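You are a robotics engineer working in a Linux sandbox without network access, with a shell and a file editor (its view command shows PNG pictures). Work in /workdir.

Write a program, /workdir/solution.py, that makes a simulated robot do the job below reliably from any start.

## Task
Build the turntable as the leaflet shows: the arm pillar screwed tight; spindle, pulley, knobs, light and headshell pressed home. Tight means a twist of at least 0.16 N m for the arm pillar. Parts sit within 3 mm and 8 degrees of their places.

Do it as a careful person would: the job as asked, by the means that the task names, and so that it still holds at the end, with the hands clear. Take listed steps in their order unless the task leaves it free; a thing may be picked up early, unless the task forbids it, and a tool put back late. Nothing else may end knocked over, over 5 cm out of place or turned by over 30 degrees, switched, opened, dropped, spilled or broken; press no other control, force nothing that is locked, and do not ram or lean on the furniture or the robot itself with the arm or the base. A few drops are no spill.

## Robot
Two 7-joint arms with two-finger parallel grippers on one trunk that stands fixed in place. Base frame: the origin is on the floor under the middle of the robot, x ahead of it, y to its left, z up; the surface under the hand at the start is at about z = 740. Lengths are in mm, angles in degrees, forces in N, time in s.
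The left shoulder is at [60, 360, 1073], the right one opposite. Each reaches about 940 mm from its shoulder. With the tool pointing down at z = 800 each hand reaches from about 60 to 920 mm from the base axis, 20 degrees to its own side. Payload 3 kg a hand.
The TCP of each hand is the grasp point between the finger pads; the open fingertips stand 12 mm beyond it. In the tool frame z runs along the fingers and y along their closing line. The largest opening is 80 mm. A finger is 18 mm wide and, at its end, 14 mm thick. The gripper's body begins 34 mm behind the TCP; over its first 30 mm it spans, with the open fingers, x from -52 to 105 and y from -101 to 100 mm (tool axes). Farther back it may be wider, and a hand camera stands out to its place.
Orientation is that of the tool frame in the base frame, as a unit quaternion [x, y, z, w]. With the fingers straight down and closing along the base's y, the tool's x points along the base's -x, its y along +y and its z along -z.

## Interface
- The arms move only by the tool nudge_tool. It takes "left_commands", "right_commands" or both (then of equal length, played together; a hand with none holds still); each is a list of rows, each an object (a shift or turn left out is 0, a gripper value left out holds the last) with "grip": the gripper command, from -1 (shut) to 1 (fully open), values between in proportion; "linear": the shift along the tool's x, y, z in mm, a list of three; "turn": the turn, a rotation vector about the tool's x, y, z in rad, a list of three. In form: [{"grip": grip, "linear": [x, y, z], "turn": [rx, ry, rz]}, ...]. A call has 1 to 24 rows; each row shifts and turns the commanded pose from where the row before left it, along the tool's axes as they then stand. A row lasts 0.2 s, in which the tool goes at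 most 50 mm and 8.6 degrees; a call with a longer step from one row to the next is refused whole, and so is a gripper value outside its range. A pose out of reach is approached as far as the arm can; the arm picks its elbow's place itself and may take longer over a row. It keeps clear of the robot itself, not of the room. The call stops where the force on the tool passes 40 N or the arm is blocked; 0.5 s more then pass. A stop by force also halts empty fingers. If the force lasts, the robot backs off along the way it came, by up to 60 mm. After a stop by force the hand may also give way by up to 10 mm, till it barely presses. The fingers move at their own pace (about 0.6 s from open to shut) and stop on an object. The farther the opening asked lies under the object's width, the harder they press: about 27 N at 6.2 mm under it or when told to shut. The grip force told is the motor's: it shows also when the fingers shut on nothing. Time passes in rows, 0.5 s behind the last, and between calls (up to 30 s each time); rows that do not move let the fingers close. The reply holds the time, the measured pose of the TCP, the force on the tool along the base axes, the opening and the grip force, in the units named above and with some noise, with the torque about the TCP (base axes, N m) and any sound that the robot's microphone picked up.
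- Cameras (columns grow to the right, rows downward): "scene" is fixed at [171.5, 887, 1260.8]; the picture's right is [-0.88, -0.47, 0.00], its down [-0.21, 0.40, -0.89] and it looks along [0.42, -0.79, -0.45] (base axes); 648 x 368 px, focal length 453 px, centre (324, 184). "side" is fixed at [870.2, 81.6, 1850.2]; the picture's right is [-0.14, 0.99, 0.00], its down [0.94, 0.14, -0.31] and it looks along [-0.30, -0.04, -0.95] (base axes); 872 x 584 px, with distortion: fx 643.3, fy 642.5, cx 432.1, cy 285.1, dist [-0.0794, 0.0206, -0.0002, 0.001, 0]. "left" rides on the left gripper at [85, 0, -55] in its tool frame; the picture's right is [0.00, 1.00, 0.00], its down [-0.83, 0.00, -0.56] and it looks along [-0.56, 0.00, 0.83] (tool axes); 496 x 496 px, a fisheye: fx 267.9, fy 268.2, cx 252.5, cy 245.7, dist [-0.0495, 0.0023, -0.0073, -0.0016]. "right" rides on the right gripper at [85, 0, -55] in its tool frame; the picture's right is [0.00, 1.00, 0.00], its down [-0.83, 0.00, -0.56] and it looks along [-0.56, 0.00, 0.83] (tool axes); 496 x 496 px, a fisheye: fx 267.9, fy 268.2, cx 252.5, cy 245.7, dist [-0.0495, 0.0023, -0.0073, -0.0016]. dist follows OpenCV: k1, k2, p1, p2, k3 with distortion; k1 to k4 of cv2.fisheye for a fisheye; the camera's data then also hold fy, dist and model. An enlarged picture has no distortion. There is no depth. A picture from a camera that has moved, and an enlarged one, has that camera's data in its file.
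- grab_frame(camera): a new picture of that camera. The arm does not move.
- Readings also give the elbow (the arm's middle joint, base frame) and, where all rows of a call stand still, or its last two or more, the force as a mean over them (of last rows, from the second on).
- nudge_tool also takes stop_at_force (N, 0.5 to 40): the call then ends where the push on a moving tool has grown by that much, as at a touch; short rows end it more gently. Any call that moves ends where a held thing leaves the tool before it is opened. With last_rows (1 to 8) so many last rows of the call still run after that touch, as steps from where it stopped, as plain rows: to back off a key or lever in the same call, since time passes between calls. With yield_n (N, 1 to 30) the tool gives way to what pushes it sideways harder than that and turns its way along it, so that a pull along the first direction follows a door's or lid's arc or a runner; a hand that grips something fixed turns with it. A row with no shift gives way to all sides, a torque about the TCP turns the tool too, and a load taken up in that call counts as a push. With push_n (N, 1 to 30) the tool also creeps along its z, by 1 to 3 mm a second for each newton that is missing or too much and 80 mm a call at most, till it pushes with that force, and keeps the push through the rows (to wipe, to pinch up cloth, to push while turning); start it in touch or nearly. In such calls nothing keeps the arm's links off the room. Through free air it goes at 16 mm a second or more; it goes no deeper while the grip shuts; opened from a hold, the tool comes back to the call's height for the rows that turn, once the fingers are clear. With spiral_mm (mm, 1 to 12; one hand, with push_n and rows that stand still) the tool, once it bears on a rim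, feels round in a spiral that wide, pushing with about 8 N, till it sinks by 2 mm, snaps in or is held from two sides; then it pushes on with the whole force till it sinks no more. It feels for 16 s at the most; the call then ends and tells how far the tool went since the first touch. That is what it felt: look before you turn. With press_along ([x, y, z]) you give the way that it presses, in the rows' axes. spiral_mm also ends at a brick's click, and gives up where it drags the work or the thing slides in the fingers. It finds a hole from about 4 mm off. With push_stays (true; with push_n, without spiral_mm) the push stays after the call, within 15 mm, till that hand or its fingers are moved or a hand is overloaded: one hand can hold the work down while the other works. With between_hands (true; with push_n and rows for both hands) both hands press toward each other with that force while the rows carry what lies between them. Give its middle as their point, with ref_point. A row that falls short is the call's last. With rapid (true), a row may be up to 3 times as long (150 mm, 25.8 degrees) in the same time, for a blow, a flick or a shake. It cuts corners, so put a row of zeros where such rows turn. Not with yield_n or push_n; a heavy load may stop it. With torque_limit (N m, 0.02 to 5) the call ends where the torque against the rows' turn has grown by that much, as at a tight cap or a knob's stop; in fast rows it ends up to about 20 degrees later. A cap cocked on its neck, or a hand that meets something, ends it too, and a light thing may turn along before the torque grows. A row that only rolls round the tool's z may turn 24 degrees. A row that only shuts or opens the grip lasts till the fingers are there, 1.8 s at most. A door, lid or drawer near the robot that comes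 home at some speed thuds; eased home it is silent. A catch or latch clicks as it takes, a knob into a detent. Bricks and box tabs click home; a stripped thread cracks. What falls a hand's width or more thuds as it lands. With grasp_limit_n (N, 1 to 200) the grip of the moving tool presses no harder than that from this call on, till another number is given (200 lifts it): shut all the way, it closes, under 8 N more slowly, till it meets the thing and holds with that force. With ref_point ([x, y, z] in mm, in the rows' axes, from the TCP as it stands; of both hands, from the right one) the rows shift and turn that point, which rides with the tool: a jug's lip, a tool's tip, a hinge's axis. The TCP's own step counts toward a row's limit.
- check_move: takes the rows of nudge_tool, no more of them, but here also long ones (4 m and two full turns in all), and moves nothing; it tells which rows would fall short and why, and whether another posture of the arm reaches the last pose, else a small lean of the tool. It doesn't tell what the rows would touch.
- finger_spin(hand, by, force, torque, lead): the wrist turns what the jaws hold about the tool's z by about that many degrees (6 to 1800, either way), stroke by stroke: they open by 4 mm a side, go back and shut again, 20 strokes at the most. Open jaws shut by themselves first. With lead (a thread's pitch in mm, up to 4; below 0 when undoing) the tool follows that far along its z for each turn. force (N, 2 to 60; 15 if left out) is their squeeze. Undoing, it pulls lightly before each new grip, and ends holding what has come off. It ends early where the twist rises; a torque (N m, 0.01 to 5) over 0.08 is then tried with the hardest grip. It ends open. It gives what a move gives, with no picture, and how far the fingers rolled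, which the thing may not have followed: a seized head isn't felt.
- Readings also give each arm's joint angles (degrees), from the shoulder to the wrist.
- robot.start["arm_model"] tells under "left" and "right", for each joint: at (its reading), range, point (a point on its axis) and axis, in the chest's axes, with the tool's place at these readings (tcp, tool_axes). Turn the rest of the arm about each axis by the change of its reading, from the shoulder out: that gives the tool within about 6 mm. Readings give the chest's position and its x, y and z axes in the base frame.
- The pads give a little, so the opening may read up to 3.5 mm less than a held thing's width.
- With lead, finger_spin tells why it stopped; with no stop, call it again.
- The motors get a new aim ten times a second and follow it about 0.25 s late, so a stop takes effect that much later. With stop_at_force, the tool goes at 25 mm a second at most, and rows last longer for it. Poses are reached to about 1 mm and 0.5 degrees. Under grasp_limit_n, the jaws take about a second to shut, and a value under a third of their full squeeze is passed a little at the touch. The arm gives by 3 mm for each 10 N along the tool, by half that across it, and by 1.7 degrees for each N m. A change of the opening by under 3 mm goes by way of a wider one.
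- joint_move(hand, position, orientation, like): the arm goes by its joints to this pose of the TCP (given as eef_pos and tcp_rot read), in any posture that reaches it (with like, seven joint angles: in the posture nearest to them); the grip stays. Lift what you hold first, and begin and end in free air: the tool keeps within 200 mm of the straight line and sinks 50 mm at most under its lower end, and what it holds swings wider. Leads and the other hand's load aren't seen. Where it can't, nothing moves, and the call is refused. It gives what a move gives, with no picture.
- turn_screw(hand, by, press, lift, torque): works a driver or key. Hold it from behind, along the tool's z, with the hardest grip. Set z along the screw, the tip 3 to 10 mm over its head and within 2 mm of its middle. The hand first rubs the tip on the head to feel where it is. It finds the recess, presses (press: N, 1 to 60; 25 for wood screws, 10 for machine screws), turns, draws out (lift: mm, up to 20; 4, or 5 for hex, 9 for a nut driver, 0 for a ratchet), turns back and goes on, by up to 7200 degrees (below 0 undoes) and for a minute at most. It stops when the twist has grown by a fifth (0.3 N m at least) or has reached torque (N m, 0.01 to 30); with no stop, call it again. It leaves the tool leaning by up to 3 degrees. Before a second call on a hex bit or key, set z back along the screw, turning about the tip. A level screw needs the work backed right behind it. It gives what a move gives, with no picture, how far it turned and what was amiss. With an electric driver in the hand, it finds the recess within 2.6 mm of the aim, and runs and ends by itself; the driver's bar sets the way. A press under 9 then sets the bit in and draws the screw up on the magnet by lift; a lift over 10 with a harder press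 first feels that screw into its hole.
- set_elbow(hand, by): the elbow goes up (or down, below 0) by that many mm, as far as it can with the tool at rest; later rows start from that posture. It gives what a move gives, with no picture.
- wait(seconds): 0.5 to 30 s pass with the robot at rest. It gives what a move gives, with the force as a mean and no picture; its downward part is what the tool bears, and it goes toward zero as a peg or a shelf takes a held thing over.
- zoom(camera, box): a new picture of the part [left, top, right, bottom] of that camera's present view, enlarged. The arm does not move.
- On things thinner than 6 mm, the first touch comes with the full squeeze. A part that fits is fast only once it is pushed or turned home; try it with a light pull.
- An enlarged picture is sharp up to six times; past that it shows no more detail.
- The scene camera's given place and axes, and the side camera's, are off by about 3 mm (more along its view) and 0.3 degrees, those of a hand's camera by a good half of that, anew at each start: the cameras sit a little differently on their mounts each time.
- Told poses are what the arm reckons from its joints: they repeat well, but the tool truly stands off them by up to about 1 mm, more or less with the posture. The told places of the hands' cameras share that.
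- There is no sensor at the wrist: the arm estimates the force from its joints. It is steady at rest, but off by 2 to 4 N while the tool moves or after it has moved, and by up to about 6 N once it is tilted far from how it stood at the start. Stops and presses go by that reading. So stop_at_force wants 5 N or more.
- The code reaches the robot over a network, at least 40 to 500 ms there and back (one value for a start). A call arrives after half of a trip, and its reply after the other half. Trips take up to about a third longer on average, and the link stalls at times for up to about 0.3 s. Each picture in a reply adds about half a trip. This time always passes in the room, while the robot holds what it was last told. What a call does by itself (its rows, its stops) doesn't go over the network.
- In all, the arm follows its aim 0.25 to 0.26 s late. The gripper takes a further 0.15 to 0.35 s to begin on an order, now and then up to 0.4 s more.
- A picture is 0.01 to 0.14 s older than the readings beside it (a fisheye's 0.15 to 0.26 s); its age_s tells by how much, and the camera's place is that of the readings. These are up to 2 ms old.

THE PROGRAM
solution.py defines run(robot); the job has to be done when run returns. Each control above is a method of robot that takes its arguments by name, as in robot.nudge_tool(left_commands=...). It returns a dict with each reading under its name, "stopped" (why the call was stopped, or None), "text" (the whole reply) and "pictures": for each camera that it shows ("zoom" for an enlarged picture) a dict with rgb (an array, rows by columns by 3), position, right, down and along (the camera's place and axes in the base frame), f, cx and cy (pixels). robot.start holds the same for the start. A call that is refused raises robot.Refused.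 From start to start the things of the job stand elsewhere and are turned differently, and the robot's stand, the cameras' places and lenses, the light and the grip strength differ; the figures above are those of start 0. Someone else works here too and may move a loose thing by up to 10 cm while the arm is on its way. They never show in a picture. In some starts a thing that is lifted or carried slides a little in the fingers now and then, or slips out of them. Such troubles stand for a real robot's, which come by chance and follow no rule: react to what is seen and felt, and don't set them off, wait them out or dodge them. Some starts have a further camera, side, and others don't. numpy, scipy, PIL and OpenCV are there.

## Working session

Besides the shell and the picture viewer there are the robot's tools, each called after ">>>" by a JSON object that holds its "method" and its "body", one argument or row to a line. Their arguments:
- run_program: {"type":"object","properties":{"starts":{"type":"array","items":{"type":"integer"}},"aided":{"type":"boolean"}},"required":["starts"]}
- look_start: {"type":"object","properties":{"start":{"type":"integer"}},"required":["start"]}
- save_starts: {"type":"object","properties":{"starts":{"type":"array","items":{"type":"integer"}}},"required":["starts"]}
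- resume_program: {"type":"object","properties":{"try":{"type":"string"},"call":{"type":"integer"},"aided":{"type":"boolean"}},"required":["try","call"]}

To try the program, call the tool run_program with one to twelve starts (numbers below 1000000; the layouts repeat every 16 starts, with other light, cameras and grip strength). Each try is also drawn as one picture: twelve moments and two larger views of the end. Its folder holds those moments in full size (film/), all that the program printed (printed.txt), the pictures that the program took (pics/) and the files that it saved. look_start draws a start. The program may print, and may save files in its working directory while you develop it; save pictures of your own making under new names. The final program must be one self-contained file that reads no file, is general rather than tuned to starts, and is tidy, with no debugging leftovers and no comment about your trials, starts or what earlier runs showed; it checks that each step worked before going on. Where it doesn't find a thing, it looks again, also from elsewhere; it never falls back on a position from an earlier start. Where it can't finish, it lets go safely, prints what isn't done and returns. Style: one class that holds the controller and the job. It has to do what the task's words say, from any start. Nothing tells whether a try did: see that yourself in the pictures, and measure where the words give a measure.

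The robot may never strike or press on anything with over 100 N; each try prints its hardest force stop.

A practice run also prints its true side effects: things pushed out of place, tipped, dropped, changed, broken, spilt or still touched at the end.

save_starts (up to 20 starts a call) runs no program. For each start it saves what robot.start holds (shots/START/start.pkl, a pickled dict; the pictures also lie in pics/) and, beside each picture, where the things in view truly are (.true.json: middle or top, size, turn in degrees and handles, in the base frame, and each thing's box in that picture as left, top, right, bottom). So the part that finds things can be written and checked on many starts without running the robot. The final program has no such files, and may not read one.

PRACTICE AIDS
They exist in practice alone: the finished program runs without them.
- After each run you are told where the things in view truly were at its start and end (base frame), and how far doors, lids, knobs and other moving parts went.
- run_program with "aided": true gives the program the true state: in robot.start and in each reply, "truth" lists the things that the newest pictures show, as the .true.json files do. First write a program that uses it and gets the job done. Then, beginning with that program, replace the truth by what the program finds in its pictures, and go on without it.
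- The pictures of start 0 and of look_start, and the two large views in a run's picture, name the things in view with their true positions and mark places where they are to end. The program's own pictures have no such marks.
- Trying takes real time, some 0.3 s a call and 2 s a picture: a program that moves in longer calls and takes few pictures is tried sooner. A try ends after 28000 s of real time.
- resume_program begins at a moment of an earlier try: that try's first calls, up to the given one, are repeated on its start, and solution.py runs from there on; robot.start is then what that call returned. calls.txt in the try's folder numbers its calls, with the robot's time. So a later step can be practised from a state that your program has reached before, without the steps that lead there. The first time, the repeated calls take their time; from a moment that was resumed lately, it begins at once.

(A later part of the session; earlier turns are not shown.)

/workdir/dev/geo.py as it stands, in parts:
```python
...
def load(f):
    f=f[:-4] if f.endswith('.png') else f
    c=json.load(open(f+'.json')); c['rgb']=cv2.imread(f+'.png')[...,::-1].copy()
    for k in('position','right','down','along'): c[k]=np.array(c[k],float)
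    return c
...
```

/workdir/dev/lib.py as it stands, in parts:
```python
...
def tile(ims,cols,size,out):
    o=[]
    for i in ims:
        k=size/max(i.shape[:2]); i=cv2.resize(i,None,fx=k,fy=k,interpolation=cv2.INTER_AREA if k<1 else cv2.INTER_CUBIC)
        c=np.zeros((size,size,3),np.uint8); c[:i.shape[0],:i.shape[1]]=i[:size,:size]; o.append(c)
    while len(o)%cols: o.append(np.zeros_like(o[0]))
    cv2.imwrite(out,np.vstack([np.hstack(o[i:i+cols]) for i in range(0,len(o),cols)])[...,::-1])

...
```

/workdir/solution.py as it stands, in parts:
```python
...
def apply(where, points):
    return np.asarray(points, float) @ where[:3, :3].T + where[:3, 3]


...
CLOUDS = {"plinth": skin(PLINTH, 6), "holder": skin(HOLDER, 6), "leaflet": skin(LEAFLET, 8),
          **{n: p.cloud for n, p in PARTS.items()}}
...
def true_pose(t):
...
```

>>> {"method": "run_program", "body": {
  "starts": [3],
  "aided": true
}}

```text
start 3: the program ran to its end; ended at 867 s after 632 calls; force stops 0; side effects: deck weight is still touched; picture: runs/010_start3/film.png
truly, at the start (base frame, mm): turntable plinth middle [595.0, 68.0, 769.0], turned -92.0 degrees; idler wheel middle [734.0, 431.0, 747.0], turned 2.0 degrees; platter middle [587.0, 341.0, 760.0], turned -85.0 degrees; record weight middle [411.0, -289.0, 751.0], turned -94.0 degrees; arm rest middle [565.0, -132.0, 781.0], turned -85.0 degrees; tonearm middle [579.0, -191.0, 773.0], turned -85.0 degrees; counterweight middle [617.0, -289.0, 751.0], turned -84.0 degrees; spindle middle [842.0, -365.0, 776.0], turned 132.0 degrees; motor pulley middle [765.0, 38.0, 748.0], turned 16.0 degrees; arm pillar middle [644.0, -383.0, 766.0], turned -12.0 degrees; headshell middle [556.0, -290.0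, 750.0], turned -70.0 degrees; stylus light middle [508.0, -247.0, 765.0], turned 0.0 degrees; volume knob middle [785.0, 423.0, 749.0], turned 45.0 degrees; pitch knob middle [793.0, 302.0, 749.0], turned 26.0 degrees; turntable parts holder middle [567.0, -162.0, 757.0], turned -85.0 degrees; leaflet middle [909.0, 48.0, 873.0], turned -92.0 degrees
truly, at the end (base frame, mm): turntable plinth middle [606.0, 63.0, 769.0], turned -87.0 degrees; idler wheel middle [660.0, 135.0, 792.0], turned -30.0 degrees; platter middle [612.0, 104.0, 807.0], turned -98.0 degrees; record weight middle [612.0, 103.0, 838.0], turned -62.0 degrees; arm rest middle [595.0, -37.0, 805.0], turned -87.0 degrees; tonearm middle [639.0, -35.0, 831.0], turned -87.0 degrees; counterweight middle [429.0, -430.0, 1017.0], turned -90.0 degrees; spindle middle [612.0, 104.0, 804.0], turned -177.0 degrees; motor pulley middle [635.0, 148.0, 792.0], turned -29.0 degrees; arm pillar middle [670.0, -33.0, 810.0], turned 19.0 degrees; headshell middle [556.0, -29.0, 794.0], turned -93.0 degrees; stylus light middle [518.0, 38.0, 799.0], turned 18.0 degrees; volume knob middle [520.0, 179.0, 793.0], turned 13.0 degrees; pitch knob middle [529.0, -3.0, 793.0], turned -37.0 degrees; yellow filter middle [535.0, 555.0, 748.0], turned -90.0 degrees; red filter middle [565.0, 620.0, 748.0], turned -90.0 degrees
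: share 0.70 at [648.5, -32.5, 818.2] yaw -92.2 d [0.41, -0.19, 2.27] rot [-0.2, 0.3, -0.1]
    truth rel [0.1, 0.0, 1.0] plinth [594.0, 69.0, 783.0]
== headshell right 1.3 [20.0, -0.0, 0.0] [-2.1, -0.1, -0.0] call 552
   #555 f80 headshell: share 0.63 at [556.3, -289.0, 740.0] yaw -70.6 d [0.33, -0.02, 0.04] rot [-0.0, 0.1, -0.6]
   #557 f81 headshell: share 0.54 at [555.7, -289.5, 740.3] yaw -70.6 d [-0.15, 0.06, 0.29] rot [0.1, -0.2, 0.0]
   #566 f82 held headshell: share 0.69 at [556.4, -288.1, 740.4] yaw -70.3 d [-1.11, 0.07, -0.44] rot [-0.1, 0.7, -0.3]
   width 17.3 24.9
   #570 f83 plinth wide: share 0.44 at [595.6, 69.3, 782.3] yaw -92.0 d [2.17, 1.15, 0.36] rot [0.8, -0.9, 0.1]
   #570 f84 plinth near: share 0.37 at [595.1, 68.9, 782.1] yaw -92.0 d [-0.45, -0.44, -0.21] rot [0.0, -0.0, -0.0]
   #571 f85 held headshell: share 0.65 at [513.3, -27.2, 849.5] yaw -91.8 d [0.12, 0.07, -0.1] rot [-0.1, 0.4, 0.1]
   f0 [ 1.3  0.5 -0.9]
    11.6:1/0 10.0:1/1 9.0:5/1 8.9:9/1 7.9:12/1 5.9:12/1 4.0:11/0 2.3:12/1 0.0:11/1 -1.6:12/0 -3.4:12/0 -5.7:12/1
    pull -5.6:7 -5.4:3 -4.8:0 -2.4:0 -0.4:0 1.7:1 3.7:0
   #611 f86 seated headshell: share 0.13 at [529.6, -28.7, 812.8] yaw -92.6 d [-0.12, 0.71, -0.09] rot [-0.2, -0.0, -0.6]
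    truth rel [-10.7, 6.8, -32.1] plinth [606.0, 63.0, 783.0]
== counterweight right 1.2 [6.0, -0.0, 0.0] [-2.0, 0.8, 0.8] call 611
   #614 f87 counterweight: share 0.91 at [616.8, -287.2, 740.2] yaw -84.3 d [-0.17, -0.22, 0.23] rot [-0.0, 0.2, -0.3]
   #616 f88 counterweight: share 0.84 at [617.0, -287.0, 740.7] yaw -84.4 d [-0.34, 0.2, 0.49] rot [0.1, 0.0, -0.1]
   #625 f89 held counterweight: share 0.87 at [616.5, -286.7, 740.4] yaw -84.9 d [0.56, 0.05, 0.26] rot [-0.1, 0.8, 0.5]
   width 21.8 25.0
   #629 f90 plinth wide: share 0.29 at [599.0, 65.1, 780.9] yaw -93.1 d [0.04, 0.25, -1.21] rot [0.1, 0.1, -0.1]
   #629 f91 plinth near: share 0.03 at [598.9, 65.0, 780.9] yaw -93.1 d [-0.06, -0.13, -0.01] rot [0.0, 0.0, -0.0]
   #630 f92 held counterweight: share 0.86 at [709.5, -35.2, 854.8] yaw -92.0 d [-0.83, -0.06, 0.43] rot [-0.1, -0.2, -0.1]
   #631 nudge_tool stopped=stopped in row 6 (right hand): the force on the tool changed by as much as was asked; the commanded pose now lies on the row's line, as far along as the tool got heard=None
SETBACK the right hand was stopped: stopped in row 6 (right hand): the force on the tool changed by as much as was asked; the commanded pose now lies on the row's line, as far along as the tool got
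```

```bash
cd /workdir; grep -v -E "^   #[0-9]+ f" runs/010_start3/printed.txt | cut -c1-420 | head -90
```

```text
left [-0.41, 0.21, 1.1]
right [-0.06, 0.23, 2.93]
['plinth', 'idler wheel', 'platter', 'record weight', 'arm rest', 'tonearm', 'counterweight', 'spindle', 'motor pulley', 'arm pillar', 'headshell', 'stylus light', 'volume knob', 'pitch knob', 'holder', 'leaflet']
== motor pulley left 2.4 [-0.0, -0.0, 0.0] [-47.0, -0.0, 0.0] call 8
   width 15.3 24.6
   f0 [ 0.7 -1.5  0.6]
   #42 nudge_tool stopped=None heard=snap
   #45 nudge_tool stopped=None heard=pop
   #46 nudge_tool stopped=None heard=snap
    15.2:-0/0 12.8:-0/2 10.6:0/1 8.5:0/1 7.2:-0/2 5.1:-0/2 2.9:-0/2 1.5:1/1 0.4:3/2 0.4:9/4 0.2:10/5 -0.9:12/4 -0.9:17/6 -0.9:22/8 -0.9:25/10
   #53 nudge_tool stopped=None heard=pop
   #55 nudge_tool stopped=None heard=snap
   #56 nudge_tool stopped=None heard=pop
    pull -0.9:21 -0.9:17 -0.9:12 -0.9:8 -0.9:3 -0.9:0 0.8:-1 2.4:-2
   #65 nudge_tool stopped=None heard=snap
    truth rel [-0.0, -0.1, 1.0] plinth [595.0, 69.0, 783.0]
== idler wheel left 0.8 [-15.0, -0.0, 0.0] [-47.0, -0.1, -0.0] call 67
   width 39.0 25.0
   f0 [ 0.5 -1.  -0.3]
    17.5:2/1 15.3:1/0 14.6:3/3 14.5:7/4 14.0:8/3 12.8:10/3 11.2:11/3 9.3:12/4
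    truth rel [1.9, 1.4, 3.0] plinth [595.0, 69.0, 783.0]
== spindle right 2.1 [15.0, -0.0, 0.0] [57.5, 0.0, 0.2] call 105
   width 6.8 25.0
   f0 [-0.2 -1.  -1.1]
   #142 nudge_tool stopped=None heard=snap
    18.6:-0/1 17.2:0/2 15.0:1/1 12.8:1/2 11.8:4/1 10.9:5/2 7.7:3/1 7.2:5/2 6.4:8/2 5.7:10/3 4.9:11/2 2.7:10/2 0.9:10/2 0.8:14/3 0.7:17/5 0.3:21/7 0.3:23/9 0.3:27/11
    pull 0.3:25 0.3:21 0.3:18 0.3:14 0.3:10 0.3:7 0.3:3 0.3:-1
    truth rel [0.7, -0.4, 1.0] plinth [595.0, 69.0, 783.0]
== stylus light right 0.8 [45.0, -0.0, 0.0] [58.0, -0.3, 0.6] call 165
   width 13.4 25.3
   f0 [-0.4 -1.  -0.8]
   #198 nudge_tool stopped=None heard=snap
    14.9:0/0 12.9:1/0 10.9:2/1 8.7:2/1 8.0:4/0 6.9:7/1 6.0:8/1 2.8:7/1 2.5:10/3 2.4:15/4 2.3:19/6 1.9:22/6 1.6:24/6 -2.4:20/4 -2.4:23/5 -6.4:21/4
    pull -6.4:16 -6.4:11 -6.4:7 -6.4:3 -6.3:-2 -6.2:-4 -4.3:-6
    truth rel [1.1, 0.7, 1.0] plinth [595.0, 69.0, 783.0]
== pitch knob left 2.3 [-0.0, -0.0, 0.0] [-76.9, 0.0, -0.2] call 224
   width 18.3 25.2
   f0 [-0.5 -1.9 -0.2]
   #259 nudge_tool stopped=None heard=snap
    16.1:1/1 14.0:0/1 12.1:1/1 10.3:0/1 8.0:1/1 6.0:2/0 3.8:1/0 2.0:1/1 0.2:1/2 0.2:5/4 0.1:10/5 0.1:15/8 -1.1:16/5 -2.6:16/6 -2.9:21/8 -3.0:26/9
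   #274 nudge_tool stopped=None heard=pop
    pull -3.1:22 -3.0:15 -3.0:12 -3.0:5 -3.0:3 -3.0:-2 -0.0:-0 2.2:-0
   #279 nudge_tool stopped=None heard=snap
    truth rel [-0.1, -0.9, 1.0] plinth [595.0, 69.0, 783.0]
== volume knob left 0.9 [-15.0, -0.0, 0.0] [-46.9, -0.2, 0.2] call 285
   width 18.3 24.0
   f0 [-0.7 -2.7  0.2]
   #319 nudge_tool stopped=None heard=snap
    16.5:0/1 14.7:0/1 12.4:-1/1 11.2:2/2 7.6:0/2 6.3:1/1 4.2:1/0 2.4:1/0 1.2:3/2 1.2:8/3 1.2:13/5 0.0:15/7 -1.3:17/7 -1.3:19/7 -1.3:25/9
   #333 nudge_tool stopped=None heard=pop
    pull -1.3:22 -1.3:17 -1.3:12 -1.3:7 -1.3:2 -1.3:-3 2.0:0 4.2:-1
   #337 nudge_tool stopped=None heard=snap
    truth rel [-0.3, -0.2, 1.0] plinth [595.0, 69.0, 783.0]
== arm rest right 1.3 [5.0, -0.0, 0.0] [-2.7, -0.2, -0.1] call 344
   width 7.5 25.2
   f0 [0.6 0.1 0.2]
    14.9:1/0 12.3:0/1 10.8:2/2 8.8:-0/1 6.9:1/2 4.8:-0/1 3.0:0/2 1.4:1/2 1.4:4/3 1.4:8/1 1.4:12/4
    truth rel [-0.4, 0.5, 1.0] plinth [594.0, 69.0, 783.0]
== arm pillar right 0.8 [15.0, -0.0, 0.0] [27.9, -0.2, 0.5] call 384
   width 17.2 25.3
   f0 [ 0.2  0.7 -0.9]
    14.8:0/1 13.0:-0/1 10.8:-1/1 9.5:-0/1 7.2:0/1 5.8:2/2 5.8:7/4 5.8:10/3 5.8:14/5
    spin 3.5 {'stopped': None, 'time': 574.7, 'fingers rolled': 1020.0, 'strokes': 7}
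    spin 3.2 {'stopped': 'it turns too hard, or the strokes slip, at about 0.22 N m', 'time': 600.4, 'fingers rolled': 109.0, 'strokes': 3}
    truth rel [1.1, -0.4, 1.0] plinth [594.0, 69.0, 783.0]
== platter left 0.8 [-30.0, -0.0, 0.0] [-47.1, -0.5, -0.4] call 424
   width 36.3 25.4
   f0 [-0.6 -2.1 -3.1]
    48.0:1/1 45.0:1/2 43.6:-0/1 41.5:-0/1 39.2:1/0 34.7:2/1 29.3:-1/1 24.8:0/2 19.6:1/0 14.4:0/1 9.6:0/2 4.7:1/2 2.4:0/0 0.7:-0/1 -1.7:0/1 -3.1:1/1 -5.5:1/0
    truth rel [-0.3, -0.4, -10.0] plinth [594.0, 69.0, 783.0]
== record weight right 0.8 [30.0, -0.0, 0.0] [57.7, 0.6, -0.1] call 472
   width 31.1 24.9
   f0 [ 0.3  1.2 -1.2]
    6.9:-0/1 5.2:-0/0 2.7:-0/0 1.0:-0/1 -1.2:-1/1 -2.8:-1/0 -5.3:-1/0
    truth rel [-0.3, -0.4, -8.0] plinth [594.0, 69.0, 783.0]
== tonearm right 1.2 [5.0, -0.0, 0.0] [-2.3, 0.2, 0.1] call 510
   width 23.1 25.1
   f0 [ 0.9  0.9 -0.6]
    21.5:-0/1 19.2:-1/1 18.0:2/1 17.2:1/3 13.2:0/2 11.2:1/3 9.1:1/3 7.2:1/3 5.2:1/4 3.2:1/4 2.4:4/4 2.3:7/5 2.3:10/4 2.3:13/5
    truth rel [0.1, 0.0, 1.0] plinth [594.0, 69.0, 783.0]
== headshell right 1.3 [20.0, -0.0, 0.0] [-2.1, -0.1, -0.0] call 552
   width 17.3 24.9
   f0 [ 1.3  0.5 -0.9]
    11.6:1/0 10.0:1/1 9.0:5/1 8.9:9/1 7.9:12/1 5.9:12/1 4.0:11/0 2.3:12/1 0.0:11/1 -1.6:12/0 -3.4:12/0 -5.7:12/1
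    pull -5.6:7 -5.4:3 -4.8:0 -2.4:0 -0.4:0 1.7:1 3.7:0
    truth rel [-10.7, 6.8, -32.1] plinth [606.0, 63.0, 783.0]
== counterweight right 1.2 [6.0, -0.0, 0.0] [-2.0, 0.8, 0.8] call 611
   width 21.8 25.0
   #631 nudge_tool stopped=stopped in row 6 (right hand): the force on the tool changed by as much as was asked; the commanded pose now lies on the row's line, as far along as the tool got heard=None
SETBACK the right hand was stopped: stopped in row 6 (right hand): the force on the tool changed by as much as was asked; the commanded pose now lies on the row's line, as far along as the tool got
```

```bash
cd /workdir; cat > fm.py <<'E'
import sys,cv2,glob,numpy as np
exec(open('/workdir/dev/lib.py').read())
d=glob.glob(f'/workdir/runs/{int(sys.argv[1]):03d}_*')[0]; cols=int(sys.argv[2]); size=int(sys.argv[3]); ims=[]
for a in sys.argv[4:]:
    if a[0]=='p':
        f=glob.glob(f'{d}/pics/{int(a[1:]):03d}_*.png')[0]; im=(255*(cv2.imread(f)[...,::-1]/255.)**.7).astype(np.uint8).copy(); cv2.putText(im,a,(4,20),0,.7,(255,255,0),2); ims.append(im)
    else:
        lo,hi=(a.split('-')*2)[:2] if '-' not in a else a.split('-')
        ims+=[cv2.imread(f'{d}/f{k:03d}.jpg')[...,::-1] for k in range(int(lo),int(hi)+1)]
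tile(ims,cols,size,'/workdir/pics/m1.png')
E
grep -E "^   #[0-9]+ f" runs/010_start3/printed.txt | grep -E "plinth" | cut -c4-130; ls runs/010_start3/pics | tail -24 | grep png | tr '\n' ' '; python3 fm.py 10 4 496 6 7 13 14 62 63 76 77 83 84 85 79
```

```text
#26 f6 plinth wide: share 0.82 at [594.8, 67.8, 783.6] yaw -92.0 d [0.17, 0.25, 0.61] rot [0.1, 0.1, -0.0]
#26 f7 plinth near: share 0.78 at [595.3, 67.7, 783.8] yaw -92.0 d [0.57, -0.12, 0.21] rot [0.0, -0.0, -0.0]
#85 f13 plinth wide: share 0.84 at [593.9, 68.6, 784.8] yaw -92.5 d [0.16, 0.05, 0.94] rot [0.1, 0.1, -0.5]
#85 f14 plinth near: share 0.63 at [594.4, 68.6, 784.6] yaw -92.5 d [0.49, 0.03, -0.16] rot [-0.0, 0.0, -0.0]
#124 f20 plinth wide: share 0.73 at [595.5, 68.9, 783.2] yaw -92.0 d [-0.25, -0.46, -1.41] rot [-0.1, 0.5, 0.5]
#124 f21 plinth near: share 0.12 at [595.4, 69.1, 783.3] yaw -92.0 d [-0.12, 0.17, 0.06] rot [0.0, -0.0, 0.0]
#183 f27 plinth wide: share 0.79 at [595.8, 69.7, 781.9] yaw -91.9 d [0.8, 0.38, -1.4] rot [-0.1, -0.4, 0.1]
#183 f28 plinth near: share 0.50 at [596.2, 69.7, 781.9] yaw -91.9 d [0.38, 0.04, 0.01] rot [0.0, -0.0, -0.0]
#243 f34 plinth wide: share 0.73 at [594.8, 68.2, 784.4] yaw -91.9 d [-0.96, 0.05, 2.56] rot [0.3, -0.2, -0.0]
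#243 f35 plinth near: share 0.69 at [595.0, 68.1, 784.3] yaw -91.9 d [0.19, -0.11, -0.16] rot [0.0, -0.0, 0.0]
#303 f41 plinth wide: share 0.71 at [594.1, 67.9, 783.1] yaw -92.7 d [0.1, -0.96, -1.13] rot [-0.4, 0.2, -0.8]
#303 f42 plinth near: share 0.57 at [594.2, 67.5, 783.1] yaw -92.7 d [0.08, -0.45, -0.03] rot [-0.0, 0.0, 0.0]
#361 f48 plinth wide: share 0.75 at [595.1, 70.3, 783.2] yaw -92.1 d [0.13, -0.95, 0.05] rot [0.4, 0.2, -0.4]
#361 f49 plinth near: share 1.00 at [595.5, 69.9, 783.3] yaw -92.1 d [0.36, -0.45, 0.09] rot [-0.0, 0.0, 0.0]
#402 f55 plinth wide: share 0.67 at [594.9, 70.8, 783.0] yaw -92.1 d [0.36, 0.71, -0.24] rot [-0.2, 0.2, -0.0]
#402 f56 plinth near: share 0.53 at [595.2, 70.5, 783.1] yaw -92.1 d [0.33, -0.25, 0.1] rot [-0.0, -0.0, 0.0]
#443 f62 plinth wide: share 0.89 at [593.0, 69.3, 780.4] yaw -92.3 d [-2.95, -1.39, -2.72] rot [0.3, -1.0, -1.2]
#443 f63 plinth near: share 0.00 at [593.0, 69.3, 780.4] yaw -92.3 d [0.0, 0.0, 0.0] rot [0.0, 0.0, 0.0]
#491 f69 plinth wide: share 0.59 at [593.6, 69.4, 782.1] yaw -92.3 d [0.4, 0.49, 1.68] rot [-0.3, 0.2, -0.0]
#491 f70 plinth near: share 0.09 at [593.5, 69.4, 782.1] yaw -92.3 d [-0.1, 0.01, -0.01] rot [-0.0, -0.0, 0.0]
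#526 f76 plinth wide: share 0.49 at [593.7, 70.2, 781.8] yaw -92.1 d [0.02, 0.58, -0.27] rot [-0.1, 0.3, 0.1]
#526 f77 plinth near: share 0.31 at [593.8, 69.8, 781.9] yaw -92.1 d [0.06, -0.45, 0.15] rot [-0.0, -0.0, -0.0]
#570 f83 plinth wide: share 0.44 at [595.6, 69.3, 782.3] yaw -92.0 d [2.17, 1.15, 0.36] rot [0.8, -0.9, 0.1]
#570 f84 plinth near: share 0.37 at [595.1, 68.9, 782.1] yaw -92.0 d [-0.45, -0.44, -0.21] rot [0.0, -0.0, -0.0]
#629 f90 plinth wide: share 0.29 at [599.0, 65.1, 780.9] yaw -93.1 d [0.04, 0.25, -1.21] rot [0.1, 0.1, -0.1]
#629 f91 plinth near: share 0.03 at [598.9, 65.0, 780.9] yaw -93.1 d [-0.06, -0.13, -0.01] rot [0.0, 0.0, -0.0]
620_zoom.png 621_zoom.png 622_zoom.png 629_zoom.png 642_zoom.png 664_zoom.png 667_zoom.png 669_zoom.png 678_zoom.png 681_zoom.png 682_zoom.png 683_zoom.png 
```

View /workdir/pics/m1.png

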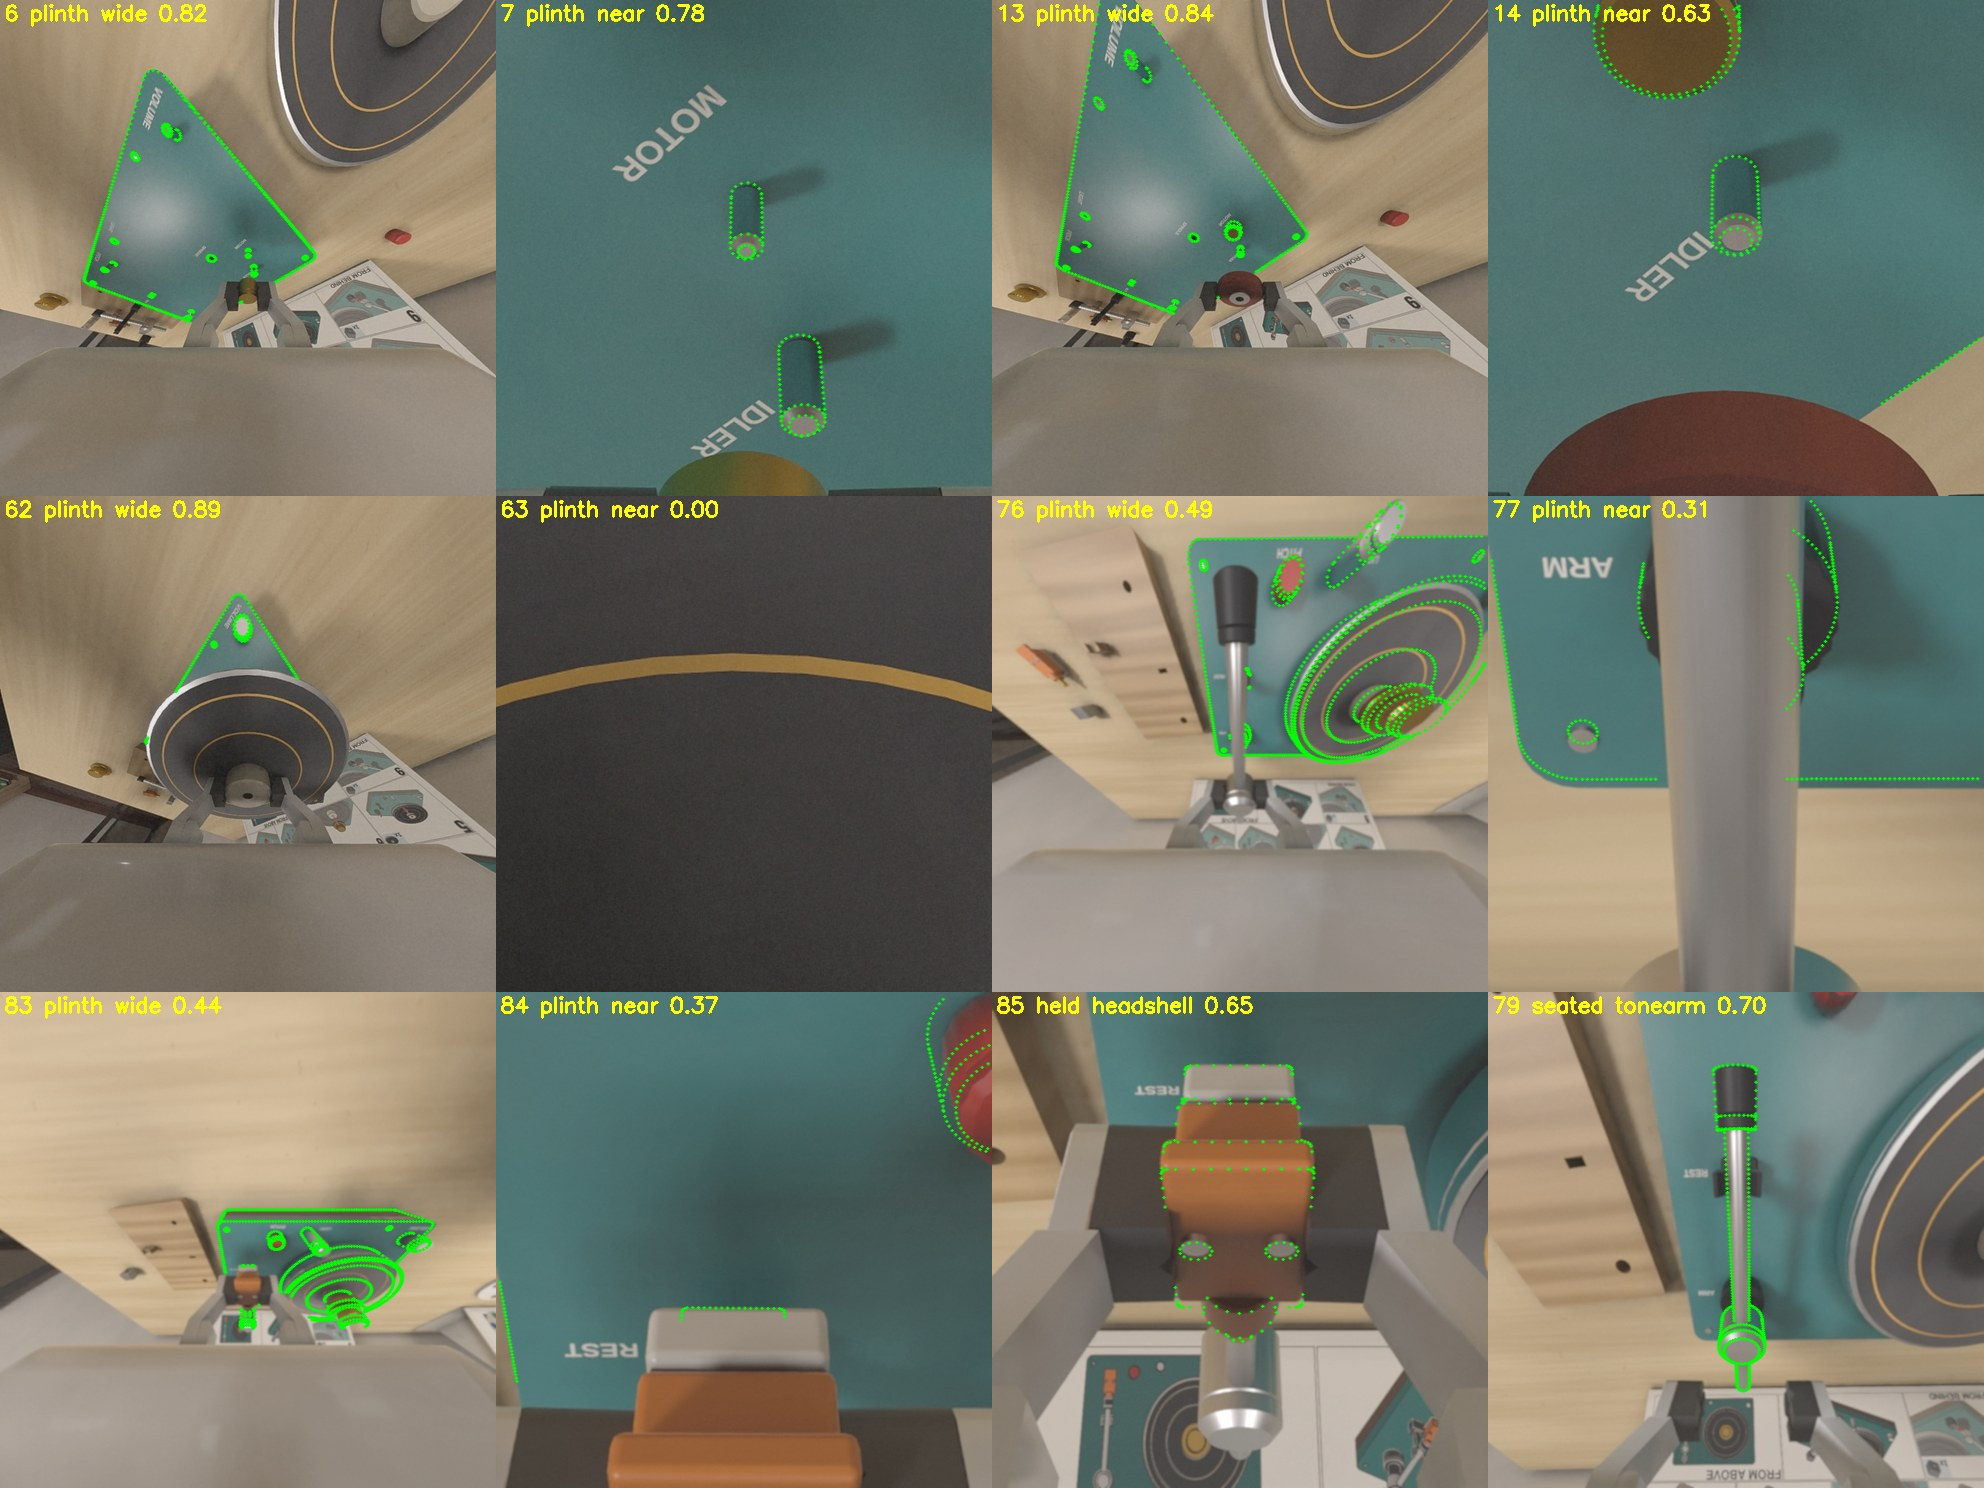

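```bash
cd /workdir; sed -n '420,424p;548,554p' runs/010_start3/calls.txt | cut -c1-150; grep -n -i "spin" runs/010_start3/calls.txt | cut -c1-200; grep -E "^   #[0-9]+ f" runs/010_start3/printed.txt | grep -E "held" | cut -c4-130 | awk 'NR%2==1'; cat > /tmp/a.py <<'E'
import sys,pickle,time; sys.path.insert(0,'/workdir')
from solution import *
T=pickle.load(open('truth16.pkl','rb')); out=[]
for s in range(16):
    P=dict(true_pose(t) for t in T[s].values())
    c=apply(P['leaflet'],CLOUDS['leaflet']); c=c[c[:,2]>832]; p=apply(P['plinth'],(100,58,0))
    out.append(round(norm(c[:,:2]-p[:2],axis=1).min()))
print(out)
E
python3 /tmp/a.py
```

```text
420 574.7 s finger_spin
421 600.4 s finger_spin
422 601.2 s nudge_tool
423 602.9 s nudge_tool
424 603.0 s zoom
548 760.3 s zoom
549 761.2 s nudge_tool
550 763.3 s nudge_tool
551 764.9 s nudge_tool
552 765.1 s zoom
553 766.1 s nudge_tool
554 770.0 s nudge_tool
420:420 574.7 s finger_spin
421:421 600.4 s finger_spin
#23 f5 held motor pulley: share 0.81 at [765.7, 37.6, 740.9] yaw -90.0 d [0.5, 0.04, 0.3] rot [-0.0, -0.1, 0.0]
#81 f12 held idler wheel: share 0.53 at [732.2, 431.7, 742.9] yaw -105.1 d [0.29, -0.1, 0.04] rot [-0.1, -0.6, -0.0]
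#120 f19 held spindle: share 0.44 at [842.1, -362.6, 740.0] yaw -75.1 d [-0.84, 0.14, -1.43] rot [0.1, 0.2, -0.0]
#179 f26 held stylus light: share 0.80 at [508.0, -245.8, 740.8] yaw -45.1 d [0.75, -0.03, 0.11] rot [0.3, -0.3, 0.0]
#239 f33 held pitch knob: share 0.73 at [792.9, 300.6, 741.0] yaw -90.0 d [-0.13, 0.08, 0.29] rot [0.2, 0.1, -0.0]
#299 f40 held volume knob: share 0.70 at [785.0, 422.8, 740.9] yaw -104.9 d [-0.72, -0.03, 0.23] rot [0.0, -0.1, -0.0]
#358 f47 held arm rest: share 0.56 at [566.3, -130.0, 747.4] yaw -85.5 d [0.47, -0.04, -0.23] rot [0.0, 2.2, -0.2]
#398 f54 held arm pillar: share 0.58 at [645.0, -380.4, 740.0] yaw -75.1 d [0.09, 0.01, -0.7] rot [-0.2, -0.0, 0.0]
#439 f61 held platter: share 0.88 at [586.3, 339.6, 740.4] yaw -120.1 d [0.3, -0.09, 0.91] rot [0.1, 0.2, -0.0]
#487 f68 held record weight: share 0.53 at [411.8, -288.1, 740.3] yaw -60.0 d [-0.14, 0.02, 0.43] rot [0.0, -0.1, 0.0]
#523 f75 held tonearm: share 0.61 at [609.8, -186.6, 760.1] yaw -85.0 d [-0.01, -0.09, 0.61] rot [-0.5, 0.4, -0.6]
#566 f82 held headshell: share 0.69 at [556.4, -288.1, 740.4] yaw -70.3 d [-1.11, 0.07, -0.44] rot [-0.1, 0.7, -0.3]
#625 f89 held counterweight: share 0.87 at [616.5, -286.7, 740.4] yaw -84.9 d [0.56, 0.05, 0.26] rot [-0.1, 0.8, 0.5]Traceback (most recent call last):
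  File "/tmp/a.py", line 6, in <module>
    c=apply(P['leaflet'],CLOUDS['leaflet']); c=c[c[:,2]>832]; p=apply(P['plinth'],(100,58,0))
            ~^^^^^^^^^^^
KeyError: 'leaflet'
```

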